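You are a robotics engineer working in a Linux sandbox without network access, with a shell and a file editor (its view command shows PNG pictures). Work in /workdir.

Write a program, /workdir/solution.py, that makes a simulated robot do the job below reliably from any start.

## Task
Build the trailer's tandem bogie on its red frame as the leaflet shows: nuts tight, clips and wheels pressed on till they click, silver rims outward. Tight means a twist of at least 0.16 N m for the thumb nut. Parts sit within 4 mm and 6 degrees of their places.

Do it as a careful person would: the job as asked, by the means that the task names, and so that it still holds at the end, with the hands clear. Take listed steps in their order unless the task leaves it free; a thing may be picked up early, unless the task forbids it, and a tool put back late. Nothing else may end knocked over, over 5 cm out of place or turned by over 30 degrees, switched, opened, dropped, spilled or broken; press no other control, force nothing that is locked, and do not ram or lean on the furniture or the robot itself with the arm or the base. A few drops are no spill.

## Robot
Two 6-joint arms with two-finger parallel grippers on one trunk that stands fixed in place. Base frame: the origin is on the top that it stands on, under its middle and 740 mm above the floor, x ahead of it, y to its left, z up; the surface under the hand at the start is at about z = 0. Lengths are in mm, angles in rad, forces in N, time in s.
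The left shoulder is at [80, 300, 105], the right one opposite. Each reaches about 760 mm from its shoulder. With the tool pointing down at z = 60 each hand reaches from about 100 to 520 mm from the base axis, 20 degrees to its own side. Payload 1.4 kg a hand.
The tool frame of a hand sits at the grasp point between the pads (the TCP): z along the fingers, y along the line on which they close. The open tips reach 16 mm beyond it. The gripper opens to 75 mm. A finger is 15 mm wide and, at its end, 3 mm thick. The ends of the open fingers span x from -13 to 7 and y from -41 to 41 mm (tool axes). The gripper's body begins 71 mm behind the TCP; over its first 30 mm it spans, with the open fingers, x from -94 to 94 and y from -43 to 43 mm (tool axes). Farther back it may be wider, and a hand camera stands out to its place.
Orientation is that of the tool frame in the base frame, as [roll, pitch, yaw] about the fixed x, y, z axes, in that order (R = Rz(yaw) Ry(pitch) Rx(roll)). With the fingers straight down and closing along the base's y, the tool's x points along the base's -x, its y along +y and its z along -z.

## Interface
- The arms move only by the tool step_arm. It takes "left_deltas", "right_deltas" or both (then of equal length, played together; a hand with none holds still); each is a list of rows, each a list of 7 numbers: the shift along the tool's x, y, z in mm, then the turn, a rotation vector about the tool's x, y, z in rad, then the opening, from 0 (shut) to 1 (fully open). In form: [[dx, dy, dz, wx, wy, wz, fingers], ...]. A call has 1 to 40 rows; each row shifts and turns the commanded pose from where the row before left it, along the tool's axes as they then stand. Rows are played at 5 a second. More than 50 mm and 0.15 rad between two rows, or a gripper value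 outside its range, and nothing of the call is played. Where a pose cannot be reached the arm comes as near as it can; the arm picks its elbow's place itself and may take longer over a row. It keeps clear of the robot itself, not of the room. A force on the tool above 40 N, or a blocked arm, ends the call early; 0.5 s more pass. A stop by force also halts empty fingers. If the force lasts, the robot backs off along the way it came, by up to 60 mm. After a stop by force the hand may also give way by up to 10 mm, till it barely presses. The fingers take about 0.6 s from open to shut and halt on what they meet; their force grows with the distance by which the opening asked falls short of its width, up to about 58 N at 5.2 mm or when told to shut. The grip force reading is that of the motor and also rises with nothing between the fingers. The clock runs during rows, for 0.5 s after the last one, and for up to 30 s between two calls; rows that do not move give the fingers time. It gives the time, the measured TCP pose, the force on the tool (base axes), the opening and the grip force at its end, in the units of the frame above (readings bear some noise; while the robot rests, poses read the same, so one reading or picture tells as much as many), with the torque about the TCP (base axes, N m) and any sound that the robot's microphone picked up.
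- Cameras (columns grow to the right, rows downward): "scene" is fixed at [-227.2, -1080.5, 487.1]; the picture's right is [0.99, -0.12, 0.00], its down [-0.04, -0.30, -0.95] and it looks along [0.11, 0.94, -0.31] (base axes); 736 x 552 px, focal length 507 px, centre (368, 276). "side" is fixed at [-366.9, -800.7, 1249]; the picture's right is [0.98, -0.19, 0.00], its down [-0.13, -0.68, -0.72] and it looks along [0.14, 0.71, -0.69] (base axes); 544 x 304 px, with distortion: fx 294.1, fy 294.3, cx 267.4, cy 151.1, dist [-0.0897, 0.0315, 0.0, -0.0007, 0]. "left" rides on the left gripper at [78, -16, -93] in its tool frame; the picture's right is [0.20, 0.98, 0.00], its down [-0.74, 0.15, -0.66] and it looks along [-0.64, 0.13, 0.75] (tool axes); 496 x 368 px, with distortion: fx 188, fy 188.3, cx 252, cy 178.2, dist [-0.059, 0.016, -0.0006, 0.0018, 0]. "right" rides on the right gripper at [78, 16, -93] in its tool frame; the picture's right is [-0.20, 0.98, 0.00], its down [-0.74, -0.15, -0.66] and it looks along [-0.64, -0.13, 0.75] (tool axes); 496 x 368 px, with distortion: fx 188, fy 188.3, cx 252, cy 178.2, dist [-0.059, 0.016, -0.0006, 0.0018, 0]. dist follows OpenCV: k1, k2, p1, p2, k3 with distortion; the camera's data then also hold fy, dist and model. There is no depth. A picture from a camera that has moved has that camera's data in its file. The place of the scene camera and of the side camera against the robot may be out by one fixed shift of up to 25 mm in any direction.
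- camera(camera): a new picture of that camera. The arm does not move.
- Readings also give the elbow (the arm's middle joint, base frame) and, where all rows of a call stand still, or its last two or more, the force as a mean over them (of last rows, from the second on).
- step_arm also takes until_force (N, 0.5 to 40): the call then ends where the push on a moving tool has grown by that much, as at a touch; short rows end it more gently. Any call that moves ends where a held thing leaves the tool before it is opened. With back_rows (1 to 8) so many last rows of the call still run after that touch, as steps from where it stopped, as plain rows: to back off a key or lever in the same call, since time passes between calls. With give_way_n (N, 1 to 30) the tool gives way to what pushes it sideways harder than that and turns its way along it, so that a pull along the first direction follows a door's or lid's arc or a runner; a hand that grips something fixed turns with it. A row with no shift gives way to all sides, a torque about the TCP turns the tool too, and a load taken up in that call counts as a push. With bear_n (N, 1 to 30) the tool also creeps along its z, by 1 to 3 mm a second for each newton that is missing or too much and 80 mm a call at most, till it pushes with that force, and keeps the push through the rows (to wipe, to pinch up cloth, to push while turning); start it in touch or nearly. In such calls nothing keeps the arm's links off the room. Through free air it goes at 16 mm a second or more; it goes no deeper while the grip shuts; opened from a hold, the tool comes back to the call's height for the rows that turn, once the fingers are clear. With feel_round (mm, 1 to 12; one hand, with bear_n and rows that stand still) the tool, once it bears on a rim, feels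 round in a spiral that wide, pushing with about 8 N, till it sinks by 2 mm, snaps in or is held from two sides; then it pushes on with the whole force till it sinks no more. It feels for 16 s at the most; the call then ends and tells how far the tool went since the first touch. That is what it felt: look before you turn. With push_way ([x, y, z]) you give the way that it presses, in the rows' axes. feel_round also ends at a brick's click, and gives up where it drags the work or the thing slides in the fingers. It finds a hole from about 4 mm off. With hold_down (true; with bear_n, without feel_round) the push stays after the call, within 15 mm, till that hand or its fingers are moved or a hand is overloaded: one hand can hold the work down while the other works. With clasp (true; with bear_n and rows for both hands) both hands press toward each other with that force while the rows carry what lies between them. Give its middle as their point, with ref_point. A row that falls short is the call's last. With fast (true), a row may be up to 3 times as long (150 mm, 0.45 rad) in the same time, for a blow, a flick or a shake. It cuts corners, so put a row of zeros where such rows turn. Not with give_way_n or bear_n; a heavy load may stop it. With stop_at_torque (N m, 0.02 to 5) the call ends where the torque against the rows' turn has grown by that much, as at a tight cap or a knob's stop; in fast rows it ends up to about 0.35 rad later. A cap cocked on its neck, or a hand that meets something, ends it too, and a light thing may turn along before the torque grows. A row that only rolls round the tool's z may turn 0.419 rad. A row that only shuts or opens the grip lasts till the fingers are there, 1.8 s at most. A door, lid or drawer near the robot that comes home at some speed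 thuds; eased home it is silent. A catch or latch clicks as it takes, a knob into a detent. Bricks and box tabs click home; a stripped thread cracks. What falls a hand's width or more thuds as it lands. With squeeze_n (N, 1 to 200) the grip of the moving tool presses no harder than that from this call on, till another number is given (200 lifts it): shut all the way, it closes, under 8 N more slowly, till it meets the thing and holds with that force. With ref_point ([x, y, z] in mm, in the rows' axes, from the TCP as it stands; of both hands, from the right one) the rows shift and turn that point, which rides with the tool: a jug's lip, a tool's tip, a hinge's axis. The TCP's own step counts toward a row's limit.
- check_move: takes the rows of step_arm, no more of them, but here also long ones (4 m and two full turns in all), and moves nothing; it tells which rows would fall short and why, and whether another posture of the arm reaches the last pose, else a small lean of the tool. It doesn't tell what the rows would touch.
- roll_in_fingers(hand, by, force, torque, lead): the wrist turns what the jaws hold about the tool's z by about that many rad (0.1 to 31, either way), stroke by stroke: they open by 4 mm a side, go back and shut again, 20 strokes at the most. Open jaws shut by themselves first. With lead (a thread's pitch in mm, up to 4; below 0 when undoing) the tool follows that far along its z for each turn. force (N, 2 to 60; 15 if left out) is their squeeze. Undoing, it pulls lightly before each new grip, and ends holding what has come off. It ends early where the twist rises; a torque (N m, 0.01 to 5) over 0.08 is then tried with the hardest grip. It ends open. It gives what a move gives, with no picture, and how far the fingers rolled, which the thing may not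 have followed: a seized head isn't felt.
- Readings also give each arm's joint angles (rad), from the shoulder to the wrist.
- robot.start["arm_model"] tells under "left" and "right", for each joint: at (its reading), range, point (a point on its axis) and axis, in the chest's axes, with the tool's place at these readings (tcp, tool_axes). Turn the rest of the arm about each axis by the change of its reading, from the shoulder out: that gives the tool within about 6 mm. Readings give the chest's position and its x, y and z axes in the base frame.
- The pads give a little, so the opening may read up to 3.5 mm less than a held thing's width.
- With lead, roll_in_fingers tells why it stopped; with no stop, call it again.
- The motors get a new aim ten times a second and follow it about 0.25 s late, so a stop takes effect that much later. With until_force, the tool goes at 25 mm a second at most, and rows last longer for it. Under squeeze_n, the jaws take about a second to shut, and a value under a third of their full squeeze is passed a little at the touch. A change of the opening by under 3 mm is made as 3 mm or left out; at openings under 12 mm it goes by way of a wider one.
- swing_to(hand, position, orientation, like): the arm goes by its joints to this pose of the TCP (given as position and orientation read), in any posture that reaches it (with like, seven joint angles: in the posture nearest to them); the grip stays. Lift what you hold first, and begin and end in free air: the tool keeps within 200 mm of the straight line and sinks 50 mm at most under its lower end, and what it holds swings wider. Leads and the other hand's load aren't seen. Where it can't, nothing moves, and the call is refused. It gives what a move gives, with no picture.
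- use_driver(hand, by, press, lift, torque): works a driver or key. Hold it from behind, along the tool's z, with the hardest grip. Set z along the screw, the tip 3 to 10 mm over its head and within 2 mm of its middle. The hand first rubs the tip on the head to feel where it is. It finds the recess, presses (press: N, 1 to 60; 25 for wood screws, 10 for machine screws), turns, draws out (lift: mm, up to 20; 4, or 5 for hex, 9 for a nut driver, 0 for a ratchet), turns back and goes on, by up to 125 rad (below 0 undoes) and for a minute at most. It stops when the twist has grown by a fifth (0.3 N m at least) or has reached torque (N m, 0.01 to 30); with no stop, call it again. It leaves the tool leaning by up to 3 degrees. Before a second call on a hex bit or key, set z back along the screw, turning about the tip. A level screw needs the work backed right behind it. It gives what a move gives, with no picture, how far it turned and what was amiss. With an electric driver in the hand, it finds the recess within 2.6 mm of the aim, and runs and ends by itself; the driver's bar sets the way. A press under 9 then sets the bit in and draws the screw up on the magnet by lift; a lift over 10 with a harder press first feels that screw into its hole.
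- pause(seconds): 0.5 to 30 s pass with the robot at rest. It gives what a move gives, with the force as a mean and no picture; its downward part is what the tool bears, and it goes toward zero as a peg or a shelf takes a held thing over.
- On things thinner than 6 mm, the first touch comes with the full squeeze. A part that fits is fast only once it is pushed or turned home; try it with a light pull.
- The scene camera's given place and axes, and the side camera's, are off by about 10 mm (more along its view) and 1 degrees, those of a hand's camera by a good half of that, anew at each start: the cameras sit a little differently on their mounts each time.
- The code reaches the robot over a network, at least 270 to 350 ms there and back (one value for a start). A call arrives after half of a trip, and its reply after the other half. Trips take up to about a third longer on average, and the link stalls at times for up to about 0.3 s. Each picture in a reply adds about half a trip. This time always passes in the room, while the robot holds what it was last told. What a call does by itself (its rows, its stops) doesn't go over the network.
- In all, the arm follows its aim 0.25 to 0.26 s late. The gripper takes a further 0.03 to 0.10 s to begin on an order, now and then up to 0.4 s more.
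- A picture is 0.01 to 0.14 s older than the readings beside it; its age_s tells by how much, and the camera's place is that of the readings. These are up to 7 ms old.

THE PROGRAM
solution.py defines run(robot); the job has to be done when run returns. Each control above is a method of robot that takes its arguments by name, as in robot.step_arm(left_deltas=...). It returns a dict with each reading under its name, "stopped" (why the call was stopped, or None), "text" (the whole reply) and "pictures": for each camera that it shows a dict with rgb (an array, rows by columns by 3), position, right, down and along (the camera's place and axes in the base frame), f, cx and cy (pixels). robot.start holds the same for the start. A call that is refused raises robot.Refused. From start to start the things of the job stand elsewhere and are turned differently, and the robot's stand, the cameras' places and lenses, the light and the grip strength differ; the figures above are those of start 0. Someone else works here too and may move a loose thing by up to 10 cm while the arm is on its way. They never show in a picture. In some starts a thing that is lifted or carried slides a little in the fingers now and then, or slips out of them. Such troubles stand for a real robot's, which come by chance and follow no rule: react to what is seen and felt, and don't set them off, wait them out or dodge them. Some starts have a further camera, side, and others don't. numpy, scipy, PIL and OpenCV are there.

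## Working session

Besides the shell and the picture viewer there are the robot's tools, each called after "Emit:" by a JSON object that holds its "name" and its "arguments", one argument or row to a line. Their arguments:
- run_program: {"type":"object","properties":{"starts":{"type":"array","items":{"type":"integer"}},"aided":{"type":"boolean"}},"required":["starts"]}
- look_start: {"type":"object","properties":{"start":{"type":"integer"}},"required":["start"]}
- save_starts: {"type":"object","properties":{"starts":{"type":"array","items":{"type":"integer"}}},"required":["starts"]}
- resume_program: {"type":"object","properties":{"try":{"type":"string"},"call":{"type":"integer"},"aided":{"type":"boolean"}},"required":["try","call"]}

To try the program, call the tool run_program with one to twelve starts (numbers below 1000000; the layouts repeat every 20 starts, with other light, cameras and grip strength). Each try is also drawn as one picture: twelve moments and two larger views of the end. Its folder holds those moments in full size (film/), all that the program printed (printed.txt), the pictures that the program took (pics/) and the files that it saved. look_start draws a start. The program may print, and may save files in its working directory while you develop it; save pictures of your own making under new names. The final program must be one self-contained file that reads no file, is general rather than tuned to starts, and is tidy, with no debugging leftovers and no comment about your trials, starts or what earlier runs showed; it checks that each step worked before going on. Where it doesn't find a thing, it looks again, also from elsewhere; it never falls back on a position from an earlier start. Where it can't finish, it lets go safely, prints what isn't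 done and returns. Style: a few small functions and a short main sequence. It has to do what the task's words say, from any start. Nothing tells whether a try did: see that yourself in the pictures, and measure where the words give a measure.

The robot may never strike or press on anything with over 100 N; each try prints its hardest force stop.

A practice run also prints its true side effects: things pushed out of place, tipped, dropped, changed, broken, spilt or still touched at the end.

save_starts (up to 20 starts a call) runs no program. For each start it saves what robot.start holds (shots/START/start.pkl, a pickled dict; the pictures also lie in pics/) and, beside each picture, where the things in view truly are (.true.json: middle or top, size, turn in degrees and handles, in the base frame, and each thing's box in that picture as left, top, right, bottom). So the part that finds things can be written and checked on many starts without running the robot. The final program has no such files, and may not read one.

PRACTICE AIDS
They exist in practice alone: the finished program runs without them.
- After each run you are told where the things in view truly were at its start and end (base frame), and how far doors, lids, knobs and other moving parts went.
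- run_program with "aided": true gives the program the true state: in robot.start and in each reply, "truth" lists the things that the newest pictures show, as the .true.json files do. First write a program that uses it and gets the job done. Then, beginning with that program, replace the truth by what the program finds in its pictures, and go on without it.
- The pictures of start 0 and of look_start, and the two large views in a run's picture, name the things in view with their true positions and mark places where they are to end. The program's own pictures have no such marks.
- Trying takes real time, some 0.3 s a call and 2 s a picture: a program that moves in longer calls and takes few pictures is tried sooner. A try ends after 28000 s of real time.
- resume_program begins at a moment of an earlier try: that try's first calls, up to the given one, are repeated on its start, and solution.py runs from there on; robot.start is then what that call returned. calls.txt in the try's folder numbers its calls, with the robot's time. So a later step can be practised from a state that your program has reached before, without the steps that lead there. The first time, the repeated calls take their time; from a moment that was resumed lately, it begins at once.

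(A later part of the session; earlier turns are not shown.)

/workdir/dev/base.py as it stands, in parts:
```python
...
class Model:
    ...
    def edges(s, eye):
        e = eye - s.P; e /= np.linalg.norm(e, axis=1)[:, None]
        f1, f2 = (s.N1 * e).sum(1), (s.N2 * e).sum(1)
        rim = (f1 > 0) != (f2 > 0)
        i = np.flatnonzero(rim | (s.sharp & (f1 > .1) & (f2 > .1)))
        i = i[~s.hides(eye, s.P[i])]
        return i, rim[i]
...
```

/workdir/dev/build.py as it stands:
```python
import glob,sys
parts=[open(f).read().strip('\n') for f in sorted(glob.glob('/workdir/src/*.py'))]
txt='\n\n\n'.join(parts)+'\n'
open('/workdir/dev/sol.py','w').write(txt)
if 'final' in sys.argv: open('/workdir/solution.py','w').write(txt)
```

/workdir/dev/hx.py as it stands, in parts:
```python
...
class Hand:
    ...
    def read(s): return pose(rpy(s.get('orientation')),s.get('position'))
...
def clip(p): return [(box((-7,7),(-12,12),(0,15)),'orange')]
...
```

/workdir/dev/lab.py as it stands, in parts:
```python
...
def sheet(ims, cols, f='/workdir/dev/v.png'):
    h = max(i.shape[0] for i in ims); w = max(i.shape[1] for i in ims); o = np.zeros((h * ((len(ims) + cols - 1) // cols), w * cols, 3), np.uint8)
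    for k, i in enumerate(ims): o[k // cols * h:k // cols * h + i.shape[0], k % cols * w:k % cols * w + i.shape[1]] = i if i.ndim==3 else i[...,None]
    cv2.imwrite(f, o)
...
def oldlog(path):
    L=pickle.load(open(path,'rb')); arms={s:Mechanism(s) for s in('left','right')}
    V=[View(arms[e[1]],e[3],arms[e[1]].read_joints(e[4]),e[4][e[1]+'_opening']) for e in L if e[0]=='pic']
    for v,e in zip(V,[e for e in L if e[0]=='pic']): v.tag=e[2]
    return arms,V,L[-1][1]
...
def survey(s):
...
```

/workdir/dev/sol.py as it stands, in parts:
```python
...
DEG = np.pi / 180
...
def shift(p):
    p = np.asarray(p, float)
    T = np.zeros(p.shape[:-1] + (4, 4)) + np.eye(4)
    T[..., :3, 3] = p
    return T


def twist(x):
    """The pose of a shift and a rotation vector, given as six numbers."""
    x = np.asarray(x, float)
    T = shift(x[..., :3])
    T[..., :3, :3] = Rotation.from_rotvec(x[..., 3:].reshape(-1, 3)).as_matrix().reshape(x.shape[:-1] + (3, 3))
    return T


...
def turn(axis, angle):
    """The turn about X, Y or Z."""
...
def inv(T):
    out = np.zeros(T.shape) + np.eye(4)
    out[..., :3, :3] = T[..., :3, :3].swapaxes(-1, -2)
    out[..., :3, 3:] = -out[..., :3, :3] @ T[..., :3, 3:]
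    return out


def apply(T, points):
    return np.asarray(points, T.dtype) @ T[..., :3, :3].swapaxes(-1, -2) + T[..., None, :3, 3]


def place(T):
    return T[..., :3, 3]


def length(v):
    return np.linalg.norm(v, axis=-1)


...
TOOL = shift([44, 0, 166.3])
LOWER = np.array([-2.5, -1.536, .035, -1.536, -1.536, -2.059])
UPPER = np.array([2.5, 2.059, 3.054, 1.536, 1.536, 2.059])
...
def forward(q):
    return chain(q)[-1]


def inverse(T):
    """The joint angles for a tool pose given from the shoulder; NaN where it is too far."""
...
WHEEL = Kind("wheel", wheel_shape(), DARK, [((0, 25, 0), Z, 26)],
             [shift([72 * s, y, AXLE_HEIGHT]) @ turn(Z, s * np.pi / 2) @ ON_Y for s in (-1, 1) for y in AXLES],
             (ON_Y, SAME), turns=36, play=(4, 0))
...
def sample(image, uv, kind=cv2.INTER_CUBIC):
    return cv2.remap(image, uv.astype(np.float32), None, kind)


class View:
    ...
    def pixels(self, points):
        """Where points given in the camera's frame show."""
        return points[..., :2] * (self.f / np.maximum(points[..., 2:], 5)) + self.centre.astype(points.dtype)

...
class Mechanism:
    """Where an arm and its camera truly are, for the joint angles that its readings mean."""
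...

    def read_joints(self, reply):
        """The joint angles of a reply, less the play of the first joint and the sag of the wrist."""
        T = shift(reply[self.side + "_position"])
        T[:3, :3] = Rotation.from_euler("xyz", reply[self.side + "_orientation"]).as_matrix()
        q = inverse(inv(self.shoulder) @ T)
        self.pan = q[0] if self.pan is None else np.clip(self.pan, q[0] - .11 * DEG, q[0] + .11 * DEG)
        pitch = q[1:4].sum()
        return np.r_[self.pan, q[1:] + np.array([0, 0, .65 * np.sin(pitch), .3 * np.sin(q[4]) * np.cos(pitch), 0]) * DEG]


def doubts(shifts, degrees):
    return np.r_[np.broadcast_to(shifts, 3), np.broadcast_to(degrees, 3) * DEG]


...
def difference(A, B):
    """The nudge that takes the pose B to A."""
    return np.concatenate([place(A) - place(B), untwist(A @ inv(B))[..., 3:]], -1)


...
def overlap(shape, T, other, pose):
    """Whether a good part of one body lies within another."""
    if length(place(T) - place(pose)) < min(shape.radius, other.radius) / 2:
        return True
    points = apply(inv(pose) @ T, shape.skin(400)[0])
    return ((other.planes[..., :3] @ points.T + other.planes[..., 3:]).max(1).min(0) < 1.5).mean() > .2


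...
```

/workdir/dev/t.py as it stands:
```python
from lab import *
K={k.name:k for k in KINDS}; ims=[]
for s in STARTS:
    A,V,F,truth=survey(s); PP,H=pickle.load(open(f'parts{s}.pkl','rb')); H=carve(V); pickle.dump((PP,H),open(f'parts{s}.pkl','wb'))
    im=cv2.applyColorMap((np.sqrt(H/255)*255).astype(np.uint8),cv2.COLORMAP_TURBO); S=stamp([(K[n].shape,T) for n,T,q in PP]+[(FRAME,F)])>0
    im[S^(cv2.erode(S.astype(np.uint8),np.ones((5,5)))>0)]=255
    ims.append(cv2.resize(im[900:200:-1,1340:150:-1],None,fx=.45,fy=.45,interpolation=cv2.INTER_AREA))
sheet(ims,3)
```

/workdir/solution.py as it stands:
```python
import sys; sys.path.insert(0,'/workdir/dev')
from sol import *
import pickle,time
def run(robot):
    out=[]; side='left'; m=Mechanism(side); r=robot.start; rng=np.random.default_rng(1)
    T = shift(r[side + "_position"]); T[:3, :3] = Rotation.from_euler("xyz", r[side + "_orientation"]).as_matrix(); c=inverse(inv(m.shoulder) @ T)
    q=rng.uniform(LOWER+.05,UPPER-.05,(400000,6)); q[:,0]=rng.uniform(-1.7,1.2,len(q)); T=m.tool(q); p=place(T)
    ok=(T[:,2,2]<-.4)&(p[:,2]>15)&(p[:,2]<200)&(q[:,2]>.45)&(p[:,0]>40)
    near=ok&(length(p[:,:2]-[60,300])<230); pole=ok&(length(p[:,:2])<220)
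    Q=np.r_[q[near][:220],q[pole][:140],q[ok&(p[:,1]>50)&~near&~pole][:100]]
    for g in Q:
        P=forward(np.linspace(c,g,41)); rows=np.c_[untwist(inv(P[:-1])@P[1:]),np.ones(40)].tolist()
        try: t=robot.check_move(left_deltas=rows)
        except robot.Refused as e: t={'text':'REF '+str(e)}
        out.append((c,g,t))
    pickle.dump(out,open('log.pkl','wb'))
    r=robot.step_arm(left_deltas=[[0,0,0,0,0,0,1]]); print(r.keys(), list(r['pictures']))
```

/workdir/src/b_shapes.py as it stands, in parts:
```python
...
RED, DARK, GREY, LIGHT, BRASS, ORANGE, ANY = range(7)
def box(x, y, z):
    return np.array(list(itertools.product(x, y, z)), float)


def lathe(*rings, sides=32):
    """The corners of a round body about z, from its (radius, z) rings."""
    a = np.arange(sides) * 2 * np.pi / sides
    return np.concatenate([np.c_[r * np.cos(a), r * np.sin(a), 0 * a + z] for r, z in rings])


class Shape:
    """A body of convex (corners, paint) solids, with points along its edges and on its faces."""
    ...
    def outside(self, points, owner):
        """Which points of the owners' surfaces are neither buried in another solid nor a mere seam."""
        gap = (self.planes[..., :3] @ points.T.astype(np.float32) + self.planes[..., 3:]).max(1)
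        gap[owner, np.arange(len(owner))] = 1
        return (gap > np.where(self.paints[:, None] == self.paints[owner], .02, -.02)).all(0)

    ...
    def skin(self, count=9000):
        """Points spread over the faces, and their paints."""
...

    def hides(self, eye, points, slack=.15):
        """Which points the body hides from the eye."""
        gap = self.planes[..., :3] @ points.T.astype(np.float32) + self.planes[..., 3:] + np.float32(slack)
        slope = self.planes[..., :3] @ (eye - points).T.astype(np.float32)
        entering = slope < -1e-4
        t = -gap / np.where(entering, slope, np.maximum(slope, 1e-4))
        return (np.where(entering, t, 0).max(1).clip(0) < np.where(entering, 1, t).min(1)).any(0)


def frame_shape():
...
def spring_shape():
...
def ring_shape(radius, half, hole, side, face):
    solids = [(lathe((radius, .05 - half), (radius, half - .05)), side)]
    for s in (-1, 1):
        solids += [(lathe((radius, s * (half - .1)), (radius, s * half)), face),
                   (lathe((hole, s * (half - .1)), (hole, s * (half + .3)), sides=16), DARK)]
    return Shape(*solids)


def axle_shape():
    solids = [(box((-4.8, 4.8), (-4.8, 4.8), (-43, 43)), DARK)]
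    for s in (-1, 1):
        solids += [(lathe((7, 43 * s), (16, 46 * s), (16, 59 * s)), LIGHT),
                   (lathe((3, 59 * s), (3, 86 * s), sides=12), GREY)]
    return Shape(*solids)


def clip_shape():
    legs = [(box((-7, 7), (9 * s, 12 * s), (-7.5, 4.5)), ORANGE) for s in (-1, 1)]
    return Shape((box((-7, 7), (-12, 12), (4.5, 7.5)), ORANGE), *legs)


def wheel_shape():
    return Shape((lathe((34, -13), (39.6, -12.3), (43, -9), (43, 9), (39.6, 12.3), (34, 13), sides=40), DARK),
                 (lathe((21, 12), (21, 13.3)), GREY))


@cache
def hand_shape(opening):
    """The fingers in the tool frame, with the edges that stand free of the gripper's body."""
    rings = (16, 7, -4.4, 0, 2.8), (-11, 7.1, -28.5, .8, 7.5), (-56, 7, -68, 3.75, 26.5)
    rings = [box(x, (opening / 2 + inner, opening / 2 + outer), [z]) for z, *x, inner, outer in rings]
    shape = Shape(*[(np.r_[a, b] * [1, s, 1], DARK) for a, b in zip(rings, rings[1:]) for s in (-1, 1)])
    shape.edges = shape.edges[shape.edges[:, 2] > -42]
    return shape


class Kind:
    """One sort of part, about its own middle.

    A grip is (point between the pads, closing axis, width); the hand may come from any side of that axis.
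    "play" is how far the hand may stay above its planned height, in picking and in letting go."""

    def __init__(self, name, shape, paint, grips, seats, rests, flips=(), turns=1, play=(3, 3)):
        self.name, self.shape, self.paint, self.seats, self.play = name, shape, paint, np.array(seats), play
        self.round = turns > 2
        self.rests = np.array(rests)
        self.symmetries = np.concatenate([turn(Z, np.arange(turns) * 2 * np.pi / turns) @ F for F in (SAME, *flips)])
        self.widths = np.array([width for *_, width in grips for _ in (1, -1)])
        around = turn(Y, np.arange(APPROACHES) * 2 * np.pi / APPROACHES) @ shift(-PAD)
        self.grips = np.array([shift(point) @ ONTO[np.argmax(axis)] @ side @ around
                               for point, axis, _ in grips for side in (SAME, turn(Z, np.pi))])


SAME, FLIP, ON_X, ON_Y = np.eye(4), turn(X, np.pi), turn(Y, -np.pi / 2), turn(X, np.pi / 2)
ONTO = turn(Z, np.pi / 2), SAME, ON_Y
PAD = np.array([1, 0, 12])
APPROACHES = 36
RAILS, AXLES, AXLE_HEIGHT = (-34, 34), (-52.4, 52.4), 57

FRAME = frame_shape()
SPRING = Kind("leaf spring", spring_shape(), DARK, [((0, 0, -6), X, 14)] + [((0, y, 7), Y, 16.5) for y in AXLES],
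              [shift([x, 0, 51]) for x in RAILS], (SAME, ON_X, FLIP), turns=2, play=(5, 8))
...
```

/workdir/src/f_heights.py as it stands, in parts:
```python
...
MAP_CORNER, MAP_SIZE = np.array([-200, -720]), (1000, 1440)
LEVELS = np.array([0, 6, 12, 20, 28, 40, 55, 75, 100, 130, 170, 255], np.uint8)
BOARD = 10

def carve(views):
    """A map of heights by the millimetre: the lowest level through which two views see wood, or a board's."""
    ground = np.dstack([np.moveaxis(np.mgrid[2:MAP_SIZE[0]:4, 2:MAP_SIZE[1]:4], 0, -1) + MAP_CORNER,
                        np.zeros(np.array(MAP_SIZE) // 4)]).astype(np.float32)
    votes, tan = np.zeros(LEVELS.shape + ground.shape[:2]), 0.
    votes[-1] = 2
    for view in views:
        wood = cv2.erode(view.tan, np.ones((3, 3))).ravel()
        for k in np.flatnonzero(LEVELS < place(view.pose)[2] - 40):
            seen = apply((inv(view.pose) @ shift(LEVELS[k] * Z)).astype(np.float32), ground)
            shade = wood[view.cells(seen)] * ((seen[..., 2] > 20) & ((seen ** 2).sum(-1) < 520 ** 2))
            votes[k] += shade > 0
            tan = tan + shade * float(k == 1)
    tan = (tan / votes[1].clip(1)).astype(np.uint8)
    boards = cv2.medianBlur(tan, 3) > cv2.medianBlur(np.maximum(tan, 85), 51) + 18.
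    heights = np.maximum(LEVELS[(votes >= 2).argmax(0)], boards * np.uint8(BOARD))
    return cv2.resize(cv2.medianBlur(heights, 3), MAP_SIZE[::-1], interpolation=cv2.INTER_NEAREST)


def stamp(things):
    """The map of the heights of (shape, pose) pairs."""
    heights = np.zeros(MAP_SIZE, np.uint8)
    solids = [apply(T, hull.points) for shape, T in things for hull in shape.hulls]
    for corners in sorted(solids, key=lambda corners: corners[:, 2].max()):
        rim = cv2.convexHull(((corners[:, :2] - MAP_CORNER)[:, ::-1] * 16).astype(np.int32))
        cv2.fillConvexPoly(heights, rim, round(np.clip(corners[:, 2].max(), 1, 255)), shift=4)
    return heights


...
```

View /workdir/dev/v.png

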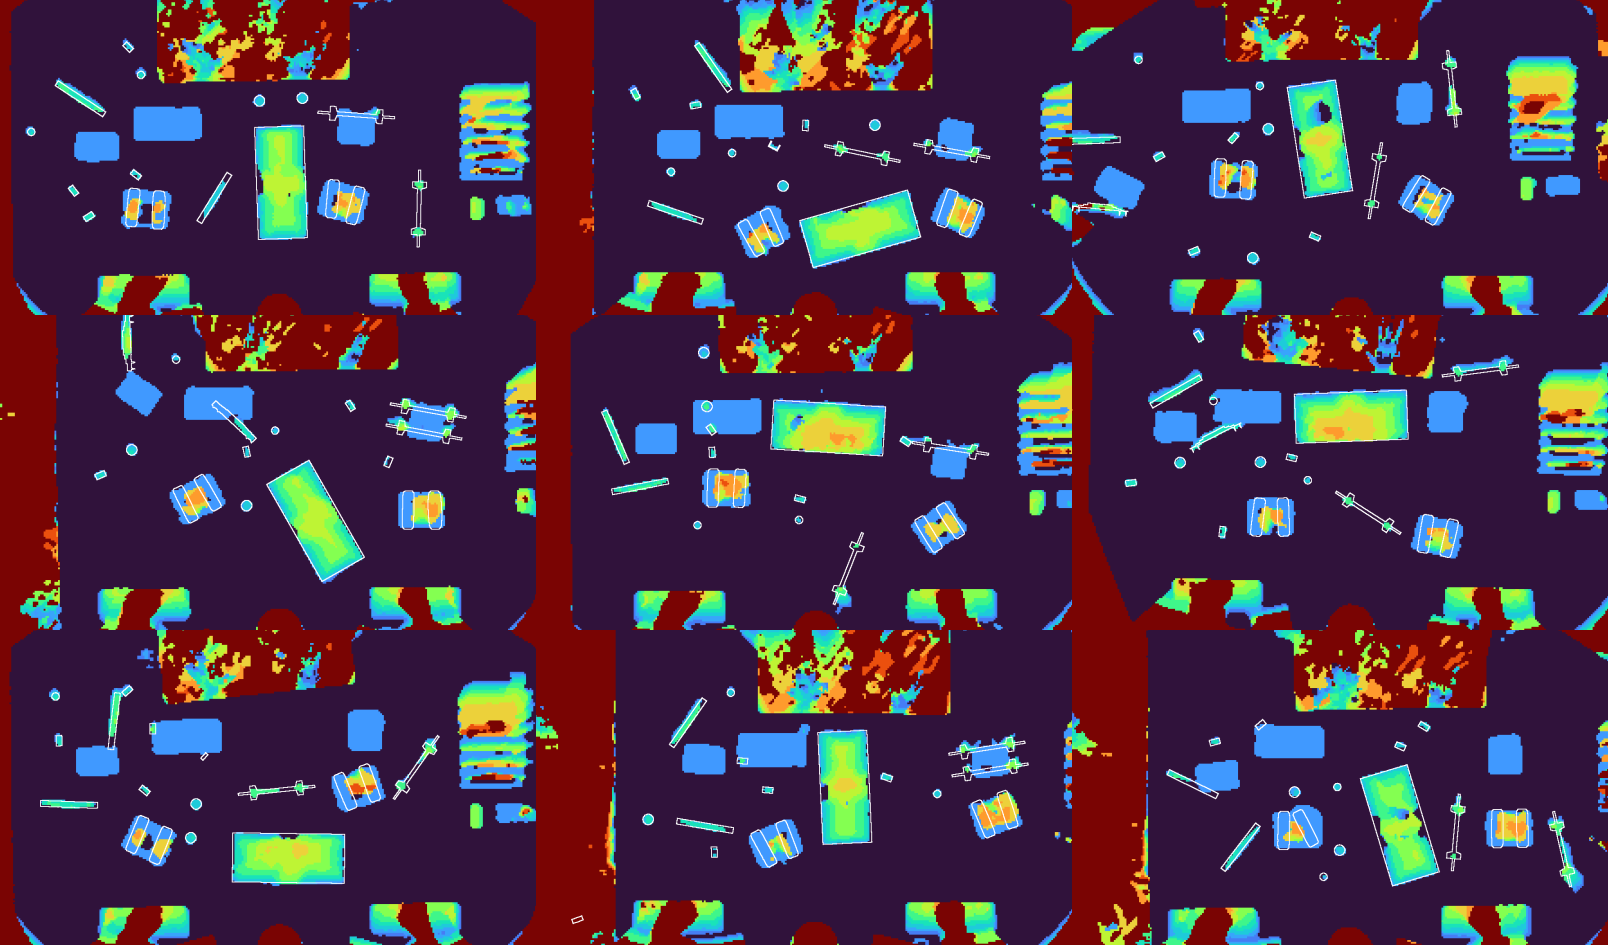

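```bash
cd /workdir; python - <<'E'
def sub(f,a,b):
    s=open(f).read(); assert a in s,(f,a); open(f,'w').write(s.replace(a,b))
s=open('src/f_heights.py').read(); i=s.index('def carve'); j=s.index('def stamp')
s=s[:i]+'''def carve(views):
    """A map of heights by the millimetre: the lowest level through which the views see wood, or a board's."""
    ground = np.dstack([np.moveaxis(np.mgrid[2:MAP_SIZE[0]:4, 2:MAP_SIZE[1]:4], 0, -1) + MAP_CORNER,
                        np.zeros(np.array(MAP_SIZE) // 4)]).astype(np.float32)
    votes, voters = np.zeros((2,) + LEVELS.shape + ground.shape[:2])
    votes[-1], tan = 2, 0
    for view in views:
        wood = cv2.erode(view.tan, np.ones((3, 3))).ravel()
        for k in np.flatnonzero(LEVELS < place(view.pose)[2] - 40):
            seen = apply((inv(view.pose) @ shift(LEVELS[k] * Z)).astype(np.float32), ground)
            cells = view.cells(seen)
            near = view.clear.ravel()[cells] & (seen[..., 2] > 20) & ((seen ** 2).sum(-1) < 520 ** 2)
            voters[k] += near
            votes[k] += near & (wood[cells] > 0)
            tan = tan + wood[cells] * near * float(k == 1)
    tan = (tan / votes[1].clip(1)).astype(np.uint8)
    boards = cv2.medianBlur(tan, 3) > cv2.medianBlur(np.maximum(tan, 85), 51) + 18.
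    heights = np.maximum(LEVELS[(votes >= np.maximum(2, .4 * voters)).argmax(0)], boards * np.uint8(BOARD))
    return cv2.resize(cv2.medianBlur(heights, 3), MAP_SIZE[::-1], interpolation=cv2.INTER_NEAREST)


'''+s[j:]
open('src/f_heights.py','w').write(s)
E
python dev/build.py; cd dev; OMP_NUM_THREADS=1 python t.py; cp v.png v2.png; cat > t2.py <<'E'
from lab import *
ims=[]
for s in (0,2,6,11,14):
    A,V,F,truth=survey(s); PP,H=pickle.load(open(f'parts{s}.pkl','rb')); W=[T for n,T,q in PP if n=='wheel']
    for T in W[:4]:
        for sg in (1,-1):
            P=T@shift([0,0,12*sg]); best=[]
            for v in V:
                e=place(inv(P)@v.pose); c=sg*e[2]/length(e)
                if v.clear.ravel()[v.cells(apply(inv(v.pose),[place(P)]))[0]] and c>.2 and not any(WHEEL.shape.hides(place(inv(O)@v.pose),apply(inv(O),[place(P)]))[0] for O in W if O is not T): best.append((c/length(e),v))
            im=np.zeros((120,120,3),np.uint8)
            if best:
                v=max(best,key=lambda b:b[0])[1]; g=np.moveaxis(np.mgrid[-45:45:.75,-45:45:.75,0:1][...,0],0,-1)
                im=sample(v.rgb,v.pixels(apply(inv(v.pose)@P,g)))[...,::-1].copy(); cv2.putText(im,f'{sg}',(2,12),0,.45,(0,255,0))
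            ims.append(im)
sheet(ims,8)
a=cv2.imread('v.png'); b=cv2.resize(cv2.imread('v2.png'),None,fx=.6,fy=.6,interpolation=cv2.INTER_AREA); sheet([a,b],1)
E
OMP_NUM_THREADS=1 python t2.py
```

```text
(no output)
```

View /workdir/dev/v.png

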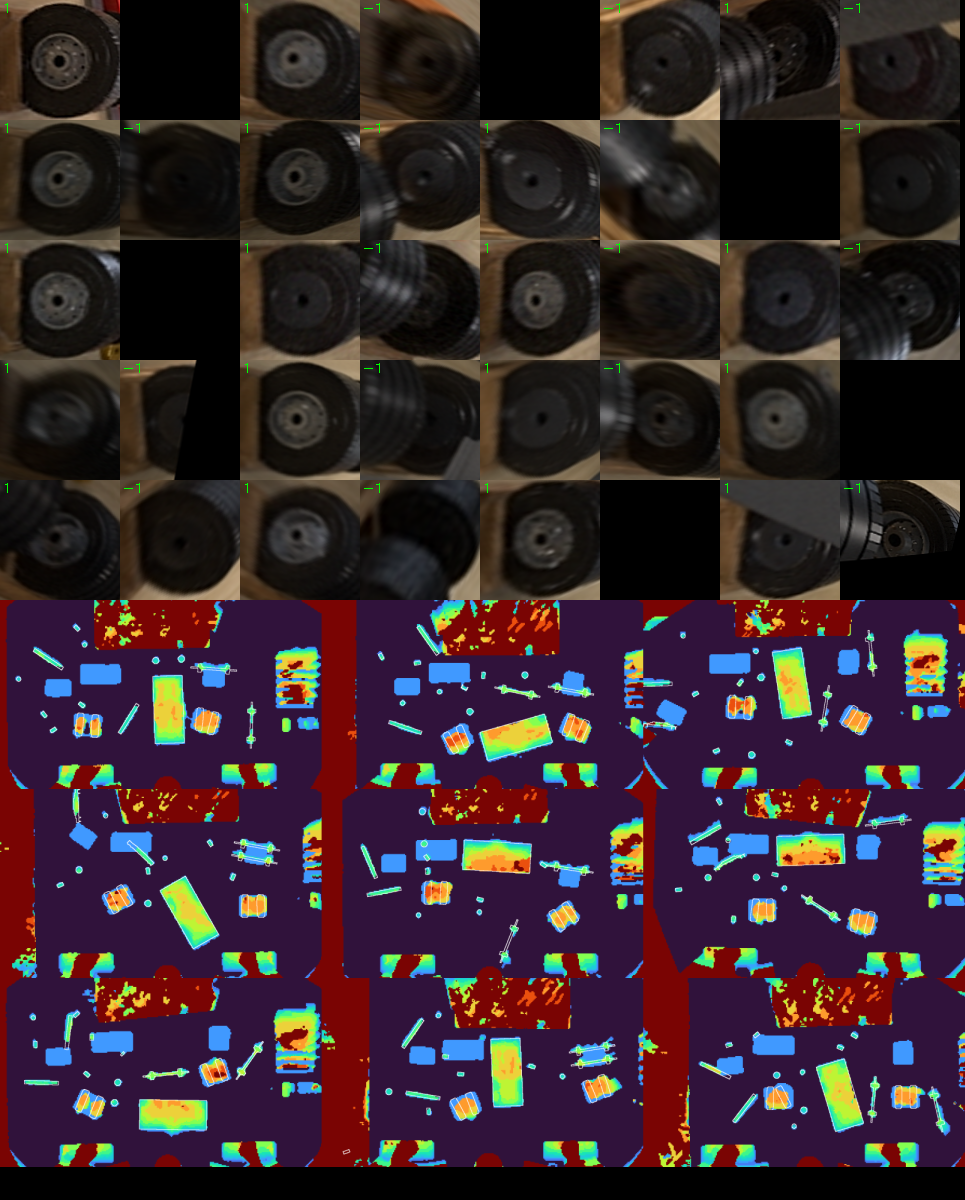

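```bash
cd /workdir; cat > dev/t.py <<'E'
import pickle,glob,re,collections
C=collections.Counter()
for f in sorted(glob.glob('/workdir/runs/0[012]*/log.pkl')):
    if '007' in f or '027' in f or '028' in f: continue
    try: L=pickle.load(open(f,'rb'))
    except Exception as e: continue
    for e in L:
        if isinstance(e,tuple) and e[0]=='move':
            r=e[-1]
            if not isinstance(r,dict): continue
            if r.get('stopped'): C['STOP '+re.sub(r'[-\d.]+','#',str(r['stopped']))]+=1
            for k in r:
                if not k.startswith(('left_','right_','chest')) and k not in('t','text','stopped') and 'joints allow' not in k: C['KEY '+k+' = '+re.sub(r'[-\d.]+','#',repr(r[k]))[:150]]+=1
            for l in r.get('text','').split('\n'):
                if l.strip() and not l.startswith(('left_','right_','t:','chest')) and 'joints allow' not in l: C['TXT '+re.sub(r'[-\d.]+','#',l)[:170]]+=1
for k,v in sorted(C.items()): print(v,k)
E
python dev/t.py
```

```text
4 KEY fingers rolled = #
1 KEY heard = 'pop'
3 KEY heard = 'snap'
8 KEY right hand out of reach, approached as far as the arm can = "row # (row #: the arm would meet the robot's body; short by # mm and # rad)"
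10 KEY right hand out of reach, approached as far as the arm can = 'row # (row #: joint # at its end (# is at the shoulder); short by # mm and # rad)'
1 KEY right hand out of reach, approached as far as the arm can = 'row # (row #: joint #, # at its end (# is at the shoulder); short by # mm and # rad)'
1 KEY stopped in row 1 (right hand) = "the force on the tool changed by as much as was asked; the commanded pose now lies on the row's line, as far along as the tool got"
1 KEY stopped in row 20 (left hand) = 'the torque grew by the amount asked; the commanded pose is now the measured one'
1 KEY stopped in row 9 (right hand) = 'the torque grew by the amount asked; the commanded pose is now the measured one'
4 KEY strokes = #
1 STOP stopped in row # (left hand): the torque grew by the amount asked; the commanded pose is now the measured one
1 STOP stopped in row # (right hand): the force on the tool changed by as much as was asked; the commanded pose now lies on the row's line, as far along as the tool got
1 STOP stopped in row # (right hand): the torque grew by the amount asked; the commanded pose is now the measured one
4 STOP the arm has no room for the strokes
4 TXT fingers rolled: #
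1 TXT heard: pop
3 TXT heard: snap
7 TXT right hand out of reach, approached as far as the arm can: row # (row #: the arm would meet the robot's body; short by # mm and # rad)
1 TXT stopped in row # (left hand): the torque grew by the amount asked; the commanded pose is now the measured one
1 TXT stopped in row # (right hand): the force on the tool changed by as much as was asked; the commanded pose now lies on the row's line, as far along as the tool got
1 TXT stopped in row # (right hand): the torque grew by the amount asked; the commanded pose is now the measured one
4 TXT stopped: the arm has no room for the strokes
4 TXT strokes: #
```

```bash
cd /workdir; cat > dev/t.py <<'E'
from lab import *
for s in (0,5,11):
    L=pickle.load(open(f'/workdir/runs/027_start{s}/log.pkl','rb')); S=[];Tq=[]
    for side,c,r,F,M in L:
        J=difference(forward(r+np.eye(6)*1e-5),forward(r))/1e-5; J[:,:3]/=1000
        Tq.append(J@np.r_[F,M]); S.append(c-r)
    S=np.array(S);Tq=np.array(Tq)
    for h in (slice(0,70),slice(70,140)):
        print(s,[np.polyfit(S[h,j],Tq[h,j],1)[0].round(1) for j in range(6)],[round(np.corrcoef(S[h,j],Tq[h,j])[0,1],2) for j in range(6)],Tq[h].std(0))
E
cd dev; python t.py | sed 's/np.float64//g'
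```

```text
0 [(-19.0), (21.9), (-54.2), (54.6), (4.8), (-3.3)] [(-0.32), (0.44), (-0.52), (0.44), (0.31), (-0.22)] [0.27 0.58 1.19 0.95 0.11 0.1 ]
0 [(-27.2), (32.6), (-62.1), (75.8), (6.6), (-4.9)] [(-0.5), (0.64), (-0.6), (0.67), (0.46), (-0.31)] [0.24 0.61 1.19 0.95 0.11 0.09]
5 [(-22.5), (21.4), (-70.2), (65.1), (4.1), (-5.5)] [(-0.41), (0.37), (-0.56), (0.49), (0.34), (-0.37)] [0.25 0.66 1.23 0.99 0.09 0.1 ]
5 [(-20.6), (18.6), (-63.5), (51.9), (5.0), (-6.3)] [(-0.42), (0.37), (-0.54), (0.43), (0.42), (-0.45)] [0.25 0.6  1.19 0.97 0.1  0.1 ]
11 [(-30.7), (21.9), (-70.4), (50.2), (7.1), (-6.9)] [(-0.5), (0.43), (-0.59), (0.43), (0.51), (-0.51)] [0.27 0.59 1.15 0.94 0.11 0.1 ]
11 [(-32.4), (24.7), (-71.8), (60.6), (8.1), (-7.1)] [(-0.57), (0.47), (-0.57), (0.45), (0.53), (-0.48)] [0.24 0.63 1.23 0.99 0.1  0.1 ]
```

```bash
cd /workdir; grep -l snap runs/0*/printed.txt; cat > dev/t.py <<'E'
from lab import *
for f in sorted(glob.glob('/workdir/runs/0[12]*_start0/log.pkl')):
    if '027' in f or '028' in f: continue
    L=pickle.load(open(f,'rb')); M=[e for e in L if e[0]=='move']
    for i,e in enumerate(M):
        if e[-1].get('heard')=='snap' and np.abs(M[i-2][-1][e[1]+'_force']).max()>12 :
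            side=e[1]; m=Mechanism(side); print(f)
            def rd(r):
                T = shift(r[side + "_position"]); T[:3, :3] = Rotation.from_euler("xyz", r[side + "_orientation"]).as_matrix(); return T
            A=rd(M[i-12][-1])
            for e in M[i-11:i+1]:
                for r in e[2]: A=A@twist(r[:6])
                q=inverse(inv(m.shoulder)@rd(e[-1])); c=inverse(inv(m.shoulder)@A); J=difference(forward(q+np.eye(6)*1e-5),forward(q))/1e-5; J[:,:3]/=1000
                print(place(rd(e[-1])),np.degrees(c-q),e[-1][side+'_force'],e[-1][side+'_wrist_torque'],J@np.r_[e[-1][side+'_force'],e[-1][side+'_wrist_torque']])
            print(np.degrees(q))
E
cd dev; python t.py
```

```text
runs/021_start0/printed.txt
runs/025_start0/printed.txt
runs/026_start0/printed.txt
/workdir/runs/021_start0/log.pkl
[242.1  19.4  79.6] [ 0.01  0.19  0.21 -0.44 -0.11  0.01] [-0.4, 0.5, 2.6] [0.01, 0.07, -0.01] [-0.03 -0.76 -0.35  0.28  0.01 -0.  ]
[242.2  19.4  79.4] [-0.02  0.42  0.73 -1.23 -0.21  0.1 ] [1.1, -2.5, 6.4] [0.04, 0.08, -0.02] [-0.17 -2.   -2.06 -0.37 -0.05  0.07]
[242.3  19.5  79.1] [-0.07  0.73  1.48 -2.34 -0.32  0.17] [1.5, -2.9, 10.2] [-0.01, 0.12, -0.02] [-0.13 -3.24 -3.06 -0.4  -0.11  0.09]
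[242.3  19.6  78.6] [-0.07  1.2   1.67 -2.7  -0.35  0.16] [0.8, -2.5, 12.3] [-0.02, 0.14, -0.01] [-0.24 -3.88 -3.35 -0.19 -0.06  0.05]
[242.3  19.6  78.4] [-0.05  1.58  2.05 -3.25 -0.32  0.19] [0.8, -2.7, 13.0] [-0.01, 0.15, -0.05] [-0.32 -4.09 -3.54 -0.2  -0.06  0.1 ]
[242.3  19.6  78.2] [-0.03  2.13  2.2  -3.58 -0.33  0.21] [0.2, -2.5, 15.8] [0.02, 0.13, -0.03] [-0.43 -4.94 -4.04 -0.02 -0.09  0.06]
[242.   19.2  78.2] [ 0.13  2.38  2.78 -4.32 -0.17  0.26] [-0.5, -1.5, 16.9] [-0.03, 0.18, -0.07] [-0.48 -5.27 -3.98  0.28 -0.03  0.07]
[242.1  19.5  78. ] [ 0.18  3.08  2.73 -4.52 -0.02  0.31] [0.0, -1.6, 18.0] [0.15, 0.17, -0.01] [-0.3  -5.47 -4.19  0.35 -0.22  0.04]
[242.1  19.5  77.8] [ 0.21  3.39  3.2  -5.21  0.01  0.34] [-0.9, -2.1, 20.7] [0.2, 0.16, -0.04] [-0.67 -6.28 -4.77  0.46 -0.15  0.04]
[242.1  19.6  77.5] [ 0.26  3.99  3.26 -5.52  0.08  0.28] [-1.6, -1.9, 22.4] [0.19, 0.19, -0.04] [-0.83 -6.79 -5.03  0.59 -0.08  0.02]
[242.1  19.7  77.2] [ 0.29  4.4   3.56 -6.08  0.13  0.31] [-1.3, -2.1, 24.8] [0.23, 0.18, -0.02] [-0.77 -7.52 -5.65  0.59 -0.2   0.02]
[242.   18.7  71.7] [ 0.22  1.63 -0.44 -0.2   0.01  0.23] [-2.0, 4.0, 5.4] [-0.21, 0.09, -0.01] [ 0.16 -1.69 -0.08  1.09  0.02 -0.07]
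[-61.22  20.58  92.1   64.6   -1.42  26.99]
```

```bash
cd /workdir
python - <<'E'
def sub(f,a,b):
    s=open(f).read(); assert a in s,(f,a); open(f,'w').write(s.replace(a,b))
sub('src/a_geometry.py',"LOWER = np.array([-2.5, -1.536, .035, -1.536, -1.536, -2.059])","LOWER = np.array([-2.5, -1.536, .4, -1.536, -1.536, -2.059])")
sub('src/f_heights.py',"boards = cv2.medianBlur(tan, 3) > cv2.medianBlur(np.maximum(tan, 85), 51) + 18.\n    heights = np.maximum(LEVELS[(votes >= np.maximum(2, .4 * voters)).argmax(0)], boards * np.uint8(BOARD))",
"boards = (cv2.medianBlur(tan, 3) > cv2.medianBlur(np.maximum(tan, 85), 51) + 18.) * np.uint8(BOARD)\n    boards = cv2.morphologyEx(boards, cv2.MORPH_OPEN, np.ones((7, 7)))\n    heights = np.maximum(LEVELS[(votes >= np.maximum(2, .4 * voters)).argmax(0)], boards)")
s=open('src/d_calibration.py').read(); i=s.index('    def read_joints'); j=s.index('def doubts')
s=s[:i]+'''    def read_joints(self, reply):
        """The joint angles as the motors read them, and less the play of the first joint and the sag of the wrist."""
        T = shift(reply[self.side + "_position"])
        T[:3, :3] = Rotation.from_euler("xyz", reply[self.side + "_orientation"]).as_matrix()
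        q = inverse(inv(self.shoulder) @ T)
        self.pan = q[0] if self.pan is None else np.clip(self.pan, q[0] - .11 * DEG, q[0] + .11 * DEG)
        pitch = q[1:4].sum()
        sag = np.array([0, 0, .65 * np.sin(pitch), .3 * np.sin(q[4]) * np.cos(pitch), 0]) * DEG
        return q, np.r_[self.pan, q[1:] + sag]


'''+s[j:]
open('src/d_calibration.py','w').write(s)
sub('dev/lab.py',"arms[e[1]].read_joints(e[4])","arms[e[1]].read_joints(e[4])[1]")
s=open('src/b_shapes.py').read(); i=s.index('def wheel_shape'); 
s=s[:i]+'''def wheel_shape():
    return Shape((lathe((34, -13), (39.6, -12.3), (43, -9), (43, 9), (39.6, 12.3), (34, 13), sides=40), DARK),
                 (lathe((21, 12), (21, 13.3)), ANY), (lathe((21, -12), (21, -13.3)), ANY))


FINGER_RINGS = (16, 7, -4.4, 0, 2.8), (-11, 7.1, -28.5, .8, 7.5), (-56, 7, -68, 3.75, 26.5)
FINGER = np.array([box(x, (inner, outer), [z]) for z, *x, inner, outer in FINGER_RINGS])
FINGER_POINTS = np.concatenate([lathe((0, 0), sides=1) + box((-1, 2, 4.5), (0, 2.8), [16]),
                                *np.linspace(FINGER[0], FINGER[1], 7), *np.linspace(FINGER[1], FINGER[2], 5)[1:]])
BODY_POINTS = np.concatenate([box(np.linspace(-94, 94, 9), np.linspace(-43, 43, 5), [-71]),
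                              box((-94, 100), (-40, -20, 0, 20, 40), [-115]),
                              lathe((40, -166), (40, -240), sides=8) - 44 * X])
PAD = np.array([1, 0, 12])
WIDEST = 75


def finger_points(opening):
    """Points on both fingers in the tool frame, for each opening."""
    one = FINGER_POINTS + np.multiply.outer(opening, Y / 2)[..., None, :]
    return np.concatenate([one, one * [1, -1, 1]], -2)


@cache
def hand_shape(opening):
    """The fingers in the tool frame, with the edges that stand free of the gripper's body."""
    shape = Shape(*[((np.concatenate(FINGER[k:k + 2]) + opening / 2 * Y) * [1, s, 1], DARK) for k in (0, 1) for s in (-1, 1)])
    shape.edges = shape.edges[shape.edges[:, 2] > -42]
    return shape


class Kind:
    """One sort of part, about its own middle.

    A grip is (point between the pads, closing axis, width); the hand may come from any side of that axis,
    and the first grip is the one to mount it with. A part comes to its seat from "entry" mm away. "play" is how
    far the hand may stay above its planned height in picking, and how far the part may stop short of its seat."""

    def __init__(self, name, shape, paint, grips, seats, rests, flips, turns, entry, play):
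        self.name, self.shape, self.paint, self.entry, self.play = name, shape, paint, np.array(entry), play
        self.seats, self.rests, self.round = np.array(seats), np.array(rests), turns > 2
        self.symmetries = np.concatenate([turn(Z, np.arange(turns) * 2 * np.pi / turns) @ F for F in (SAME, *flips)])
        self.across = grips[0][1]
        self.widths = np.array([width for *_, width in grips for _ in (1, -1)], float)
        around = turn(Y, np.arange(APPROACHES) * 2 * np.pi / APPROACHES) @ shift(-PAD)
        self.grips = np.array([shift(point) @ ONTO[np.argmax(axis)] @ side @ around
                               for point, axis, _ in grips for side in (SAME, turn(Z, np.pi))])
        fingers = apply(self.grips, finger_points(self.widths + 2)[:, None])
        self.usable = (shape.depth(fingers) < 0).all(-1) & (length(self.grips[..., :3, 2] @ np.ones((3, 1))) >= 0)


SAME, FLIP, ON_X, ON_Y = np.eye(4), turn(X, np.pi), turn(Y, -np.pi / 2), turn(X, np.pi / 2)
ONTO = turn(Z, np.pi / 2), SAME, ON_Y
APPROACHES = 36
RAILS, AXLES, AXLE_HEIGHT = (-34, 34), (-52.4, 52.4), 57

FRAME = frame_shape()
SPRING = Kind("leaf spring", spring_shape(), DARK, [((0, 0, -5.5), X, 14)] + [((0, y, 8), Y, 16.5) for y in AXLES],
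              [shift([x, 0, 51]) for x in RAILS], (SAME, ON_X, FLIP), [], 2, 38 * Z, (5, 9))
WASHER = Kind("washer", ring_shape(9, 4, 3.5, ANY, LIGHT), LIGHT, [((0, 0, 0), Y, 18)],
              [shift([x, 0, 56]) for x in RAILS], (SAME, ON_Y), [FLIP], 24, 27 * Z, (4, 6))
NUT = Kind("thumb nut", ring_shape(12.5, 5.4, 3.3, BRASS, BRASS), BRASS, [((0, 0, 0), Y, 25)],
           [shift([x, 0, 65.5]) for x in RAILS], (SAME, ON_Y), [FLIP], 24, 18 * Z, (4, 7.3))
AXLE = Kind("axle", axle_shape(), DARK, [((0, 0, 0), X, 10)],
            [shift([0, y, AXLE_HEIGHT]) @ turn(Z, np.pi / 2) @ ON_Y for y in AXLES], [ON_Y], [FLIP], 4, 21 * Z, (4, 4))
CLIP = Kind("clip", clip_shape(), ORANGE, [((0, 0, 1), Y, 24), ((0, 0, 1), X, 14)],
            [shift([x, y, 60]) for x in RAILS for y in AXLES], (SAME, ON_X, ON_Y, FLIP), [], 2, 19 * Z, (4, 8.6))
WHEEL = Kind("wheel", wheel_shape(), DARK, [((0, 25, 0), Z, 26)],
             [shift([72 * s, y, AXLE_HEIGHT]) @ turn(Z, s * np.pi / 2) @ ON_Y for s in (-1, 1) for y in AXLES],
             (ON_Y, SAME), [], 18, 38 * Z, (4, 8))
WHEEL.usable &= WHEEL.grips[..., 1, 2] < -.8
KINDS = SPRING, WASHER, NUT, AXLE, CLIP, WHEEL
'''
s=s.replace("(shape.depth(fingers) < 0).all(-1) & (length(self.grips[..., :3, 2] @ np.ones((3, 1))) >= 0)","(shape.depth(fingers) < 0).all(-1)").replace("lathe((0, 0), sides=1) + box((-1, 2, 4.5)","box((-1, 2, 4.5)")
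s=s.replace('''    def hides(self''','''    def depth(self, points):
        """How deep points lie within the body; negative outside."""
        gaps = self.planes[..., :3] @ points.reshape(-1, 3).T.astype(np.float32) + self.planes[..., 3:]
        return -gaps.max(1).min(0).reshape(points.shape[:-1])

    def hides(self''')
open('src/b_shapes.py','w').write(s)
sub('src/e_finding.py','''    points = apply(inv(pose) @ T, shape.skin(400)[0])
    return ((other.planes[..., :3] @ points.T + other.planes[..., 3:]).max(1).min(0) < 1.5).mean() > .2''','''    return (other.depth(apply(inv(pose) @ T, shape.skin(400)[0])) > -1.5).mean() > .2''')
E
cat > dev/build.py <<'E'
import glob,sys,re
parts=[open(f).read().strip('\n') for f in sorted(glob.glob('/workdir/src/*.py'))]
txt='\n\n\n'.join(parts)+'\n'
clean=''.join(l for l in txt.splitlines(True) if not l.rstrip().endswith('#D'))
dbg=open('/workdir/dev/debug.py').read()
open('/workdir/dev/sol.py','w').write(txt+dbg)
if 'final' in sys.argv: open('/workdir/solution.py','w').write(clean)
if 'dev' in sys.argv: open('/workdir/solution.py','w').write(txt+dbg)
E
echo > dev/debug.py; python dev/build.py; cd dev; cat > t.py <<'E'
from lab import *
for k in KINDS:
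    print(k.name,k.grips.shape)
    for g in range(len(k.grips)): print('  ',''.join('#' if u else '.' for u in k.usable[g]),k.grips[g,0,:3,2],k.grips[g,0,:3,1])
print(WHEEL.seats[0],WHEEL.seats[2],AXLE.seats[0])
E
python t.py
```

```text
leaf spring (6, 36, 4, 4)
   #################################### [0. 0. 1.] [-1.  0.  0.]
   #################################### [0. 0. 1.] [ 1. -0.  0.]
   ........###...##########........#### [0. 0. 1.] [0. 1. 0.]
   ........###...##########........#### [0. 0. 1.] [-0. -1.  0.]
   ........###...##########........#### [0. 0. 1.] [0. 1. 0.]
   ........###...##########........#### [0. 0. 1.] [-0. -1.  0.]
washer (2, 36, 4, 4)
   #################################### [0. 0. 1.] [0. 1. 0.]
   #################################### [0. 0. 1.] [-0. -1.  0.]
thumb nut (2, 36, 4, 4)
   #################################### [0. 0. 1.] [0. 1. 0.]
   #################################### [0. 0. 1.] [-0. -1.  0.]
axle (2, 36, 4, 4)
   ..##########...###..##########...### [0. 0. 1.] [-1.  0.  0.]
   ..##########...###..##########...### [0. 0. 1.] [ 1. -0.  0.]
clip (4, 36, 4, 4)
   #################################### [0. 0. 1.] [0. 1. 0.]
   #################################### [0. 0. 1.] [-0. -1.  0.]
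   #################################### [0. 0. 1.] [-1.  0.  0.]
   #################################### [0. 0. 1.] [ 1. -0.  0.]
wheel (2, 36, 4, 4)
   ####.............................### [ 0. -1.  0.] [0. 0. 1.]
   ####.............................### [ 0. -1.  0.] [-0. -0. -1.]
[[  0.    0.   -1.  -72. ]
 [ -1.    0.   -0.  -52.4]
 [  0.    1.    0.   57. ]
 [  0.    0.    0.    1. ]] [[  0.   -0.    1.   72. ]
 [  1.    0.   -0.  -52.4]
 [  0.    1.    0.   57. ]
 [  0.    0.    0.    1. ]] [[  0.   -0.    1.    0. ]
 [  1.    0.   -0.  -52.4]
 [  0.    1.    0.   57. ]
 [  0.    0.    0.    1. ]]
```

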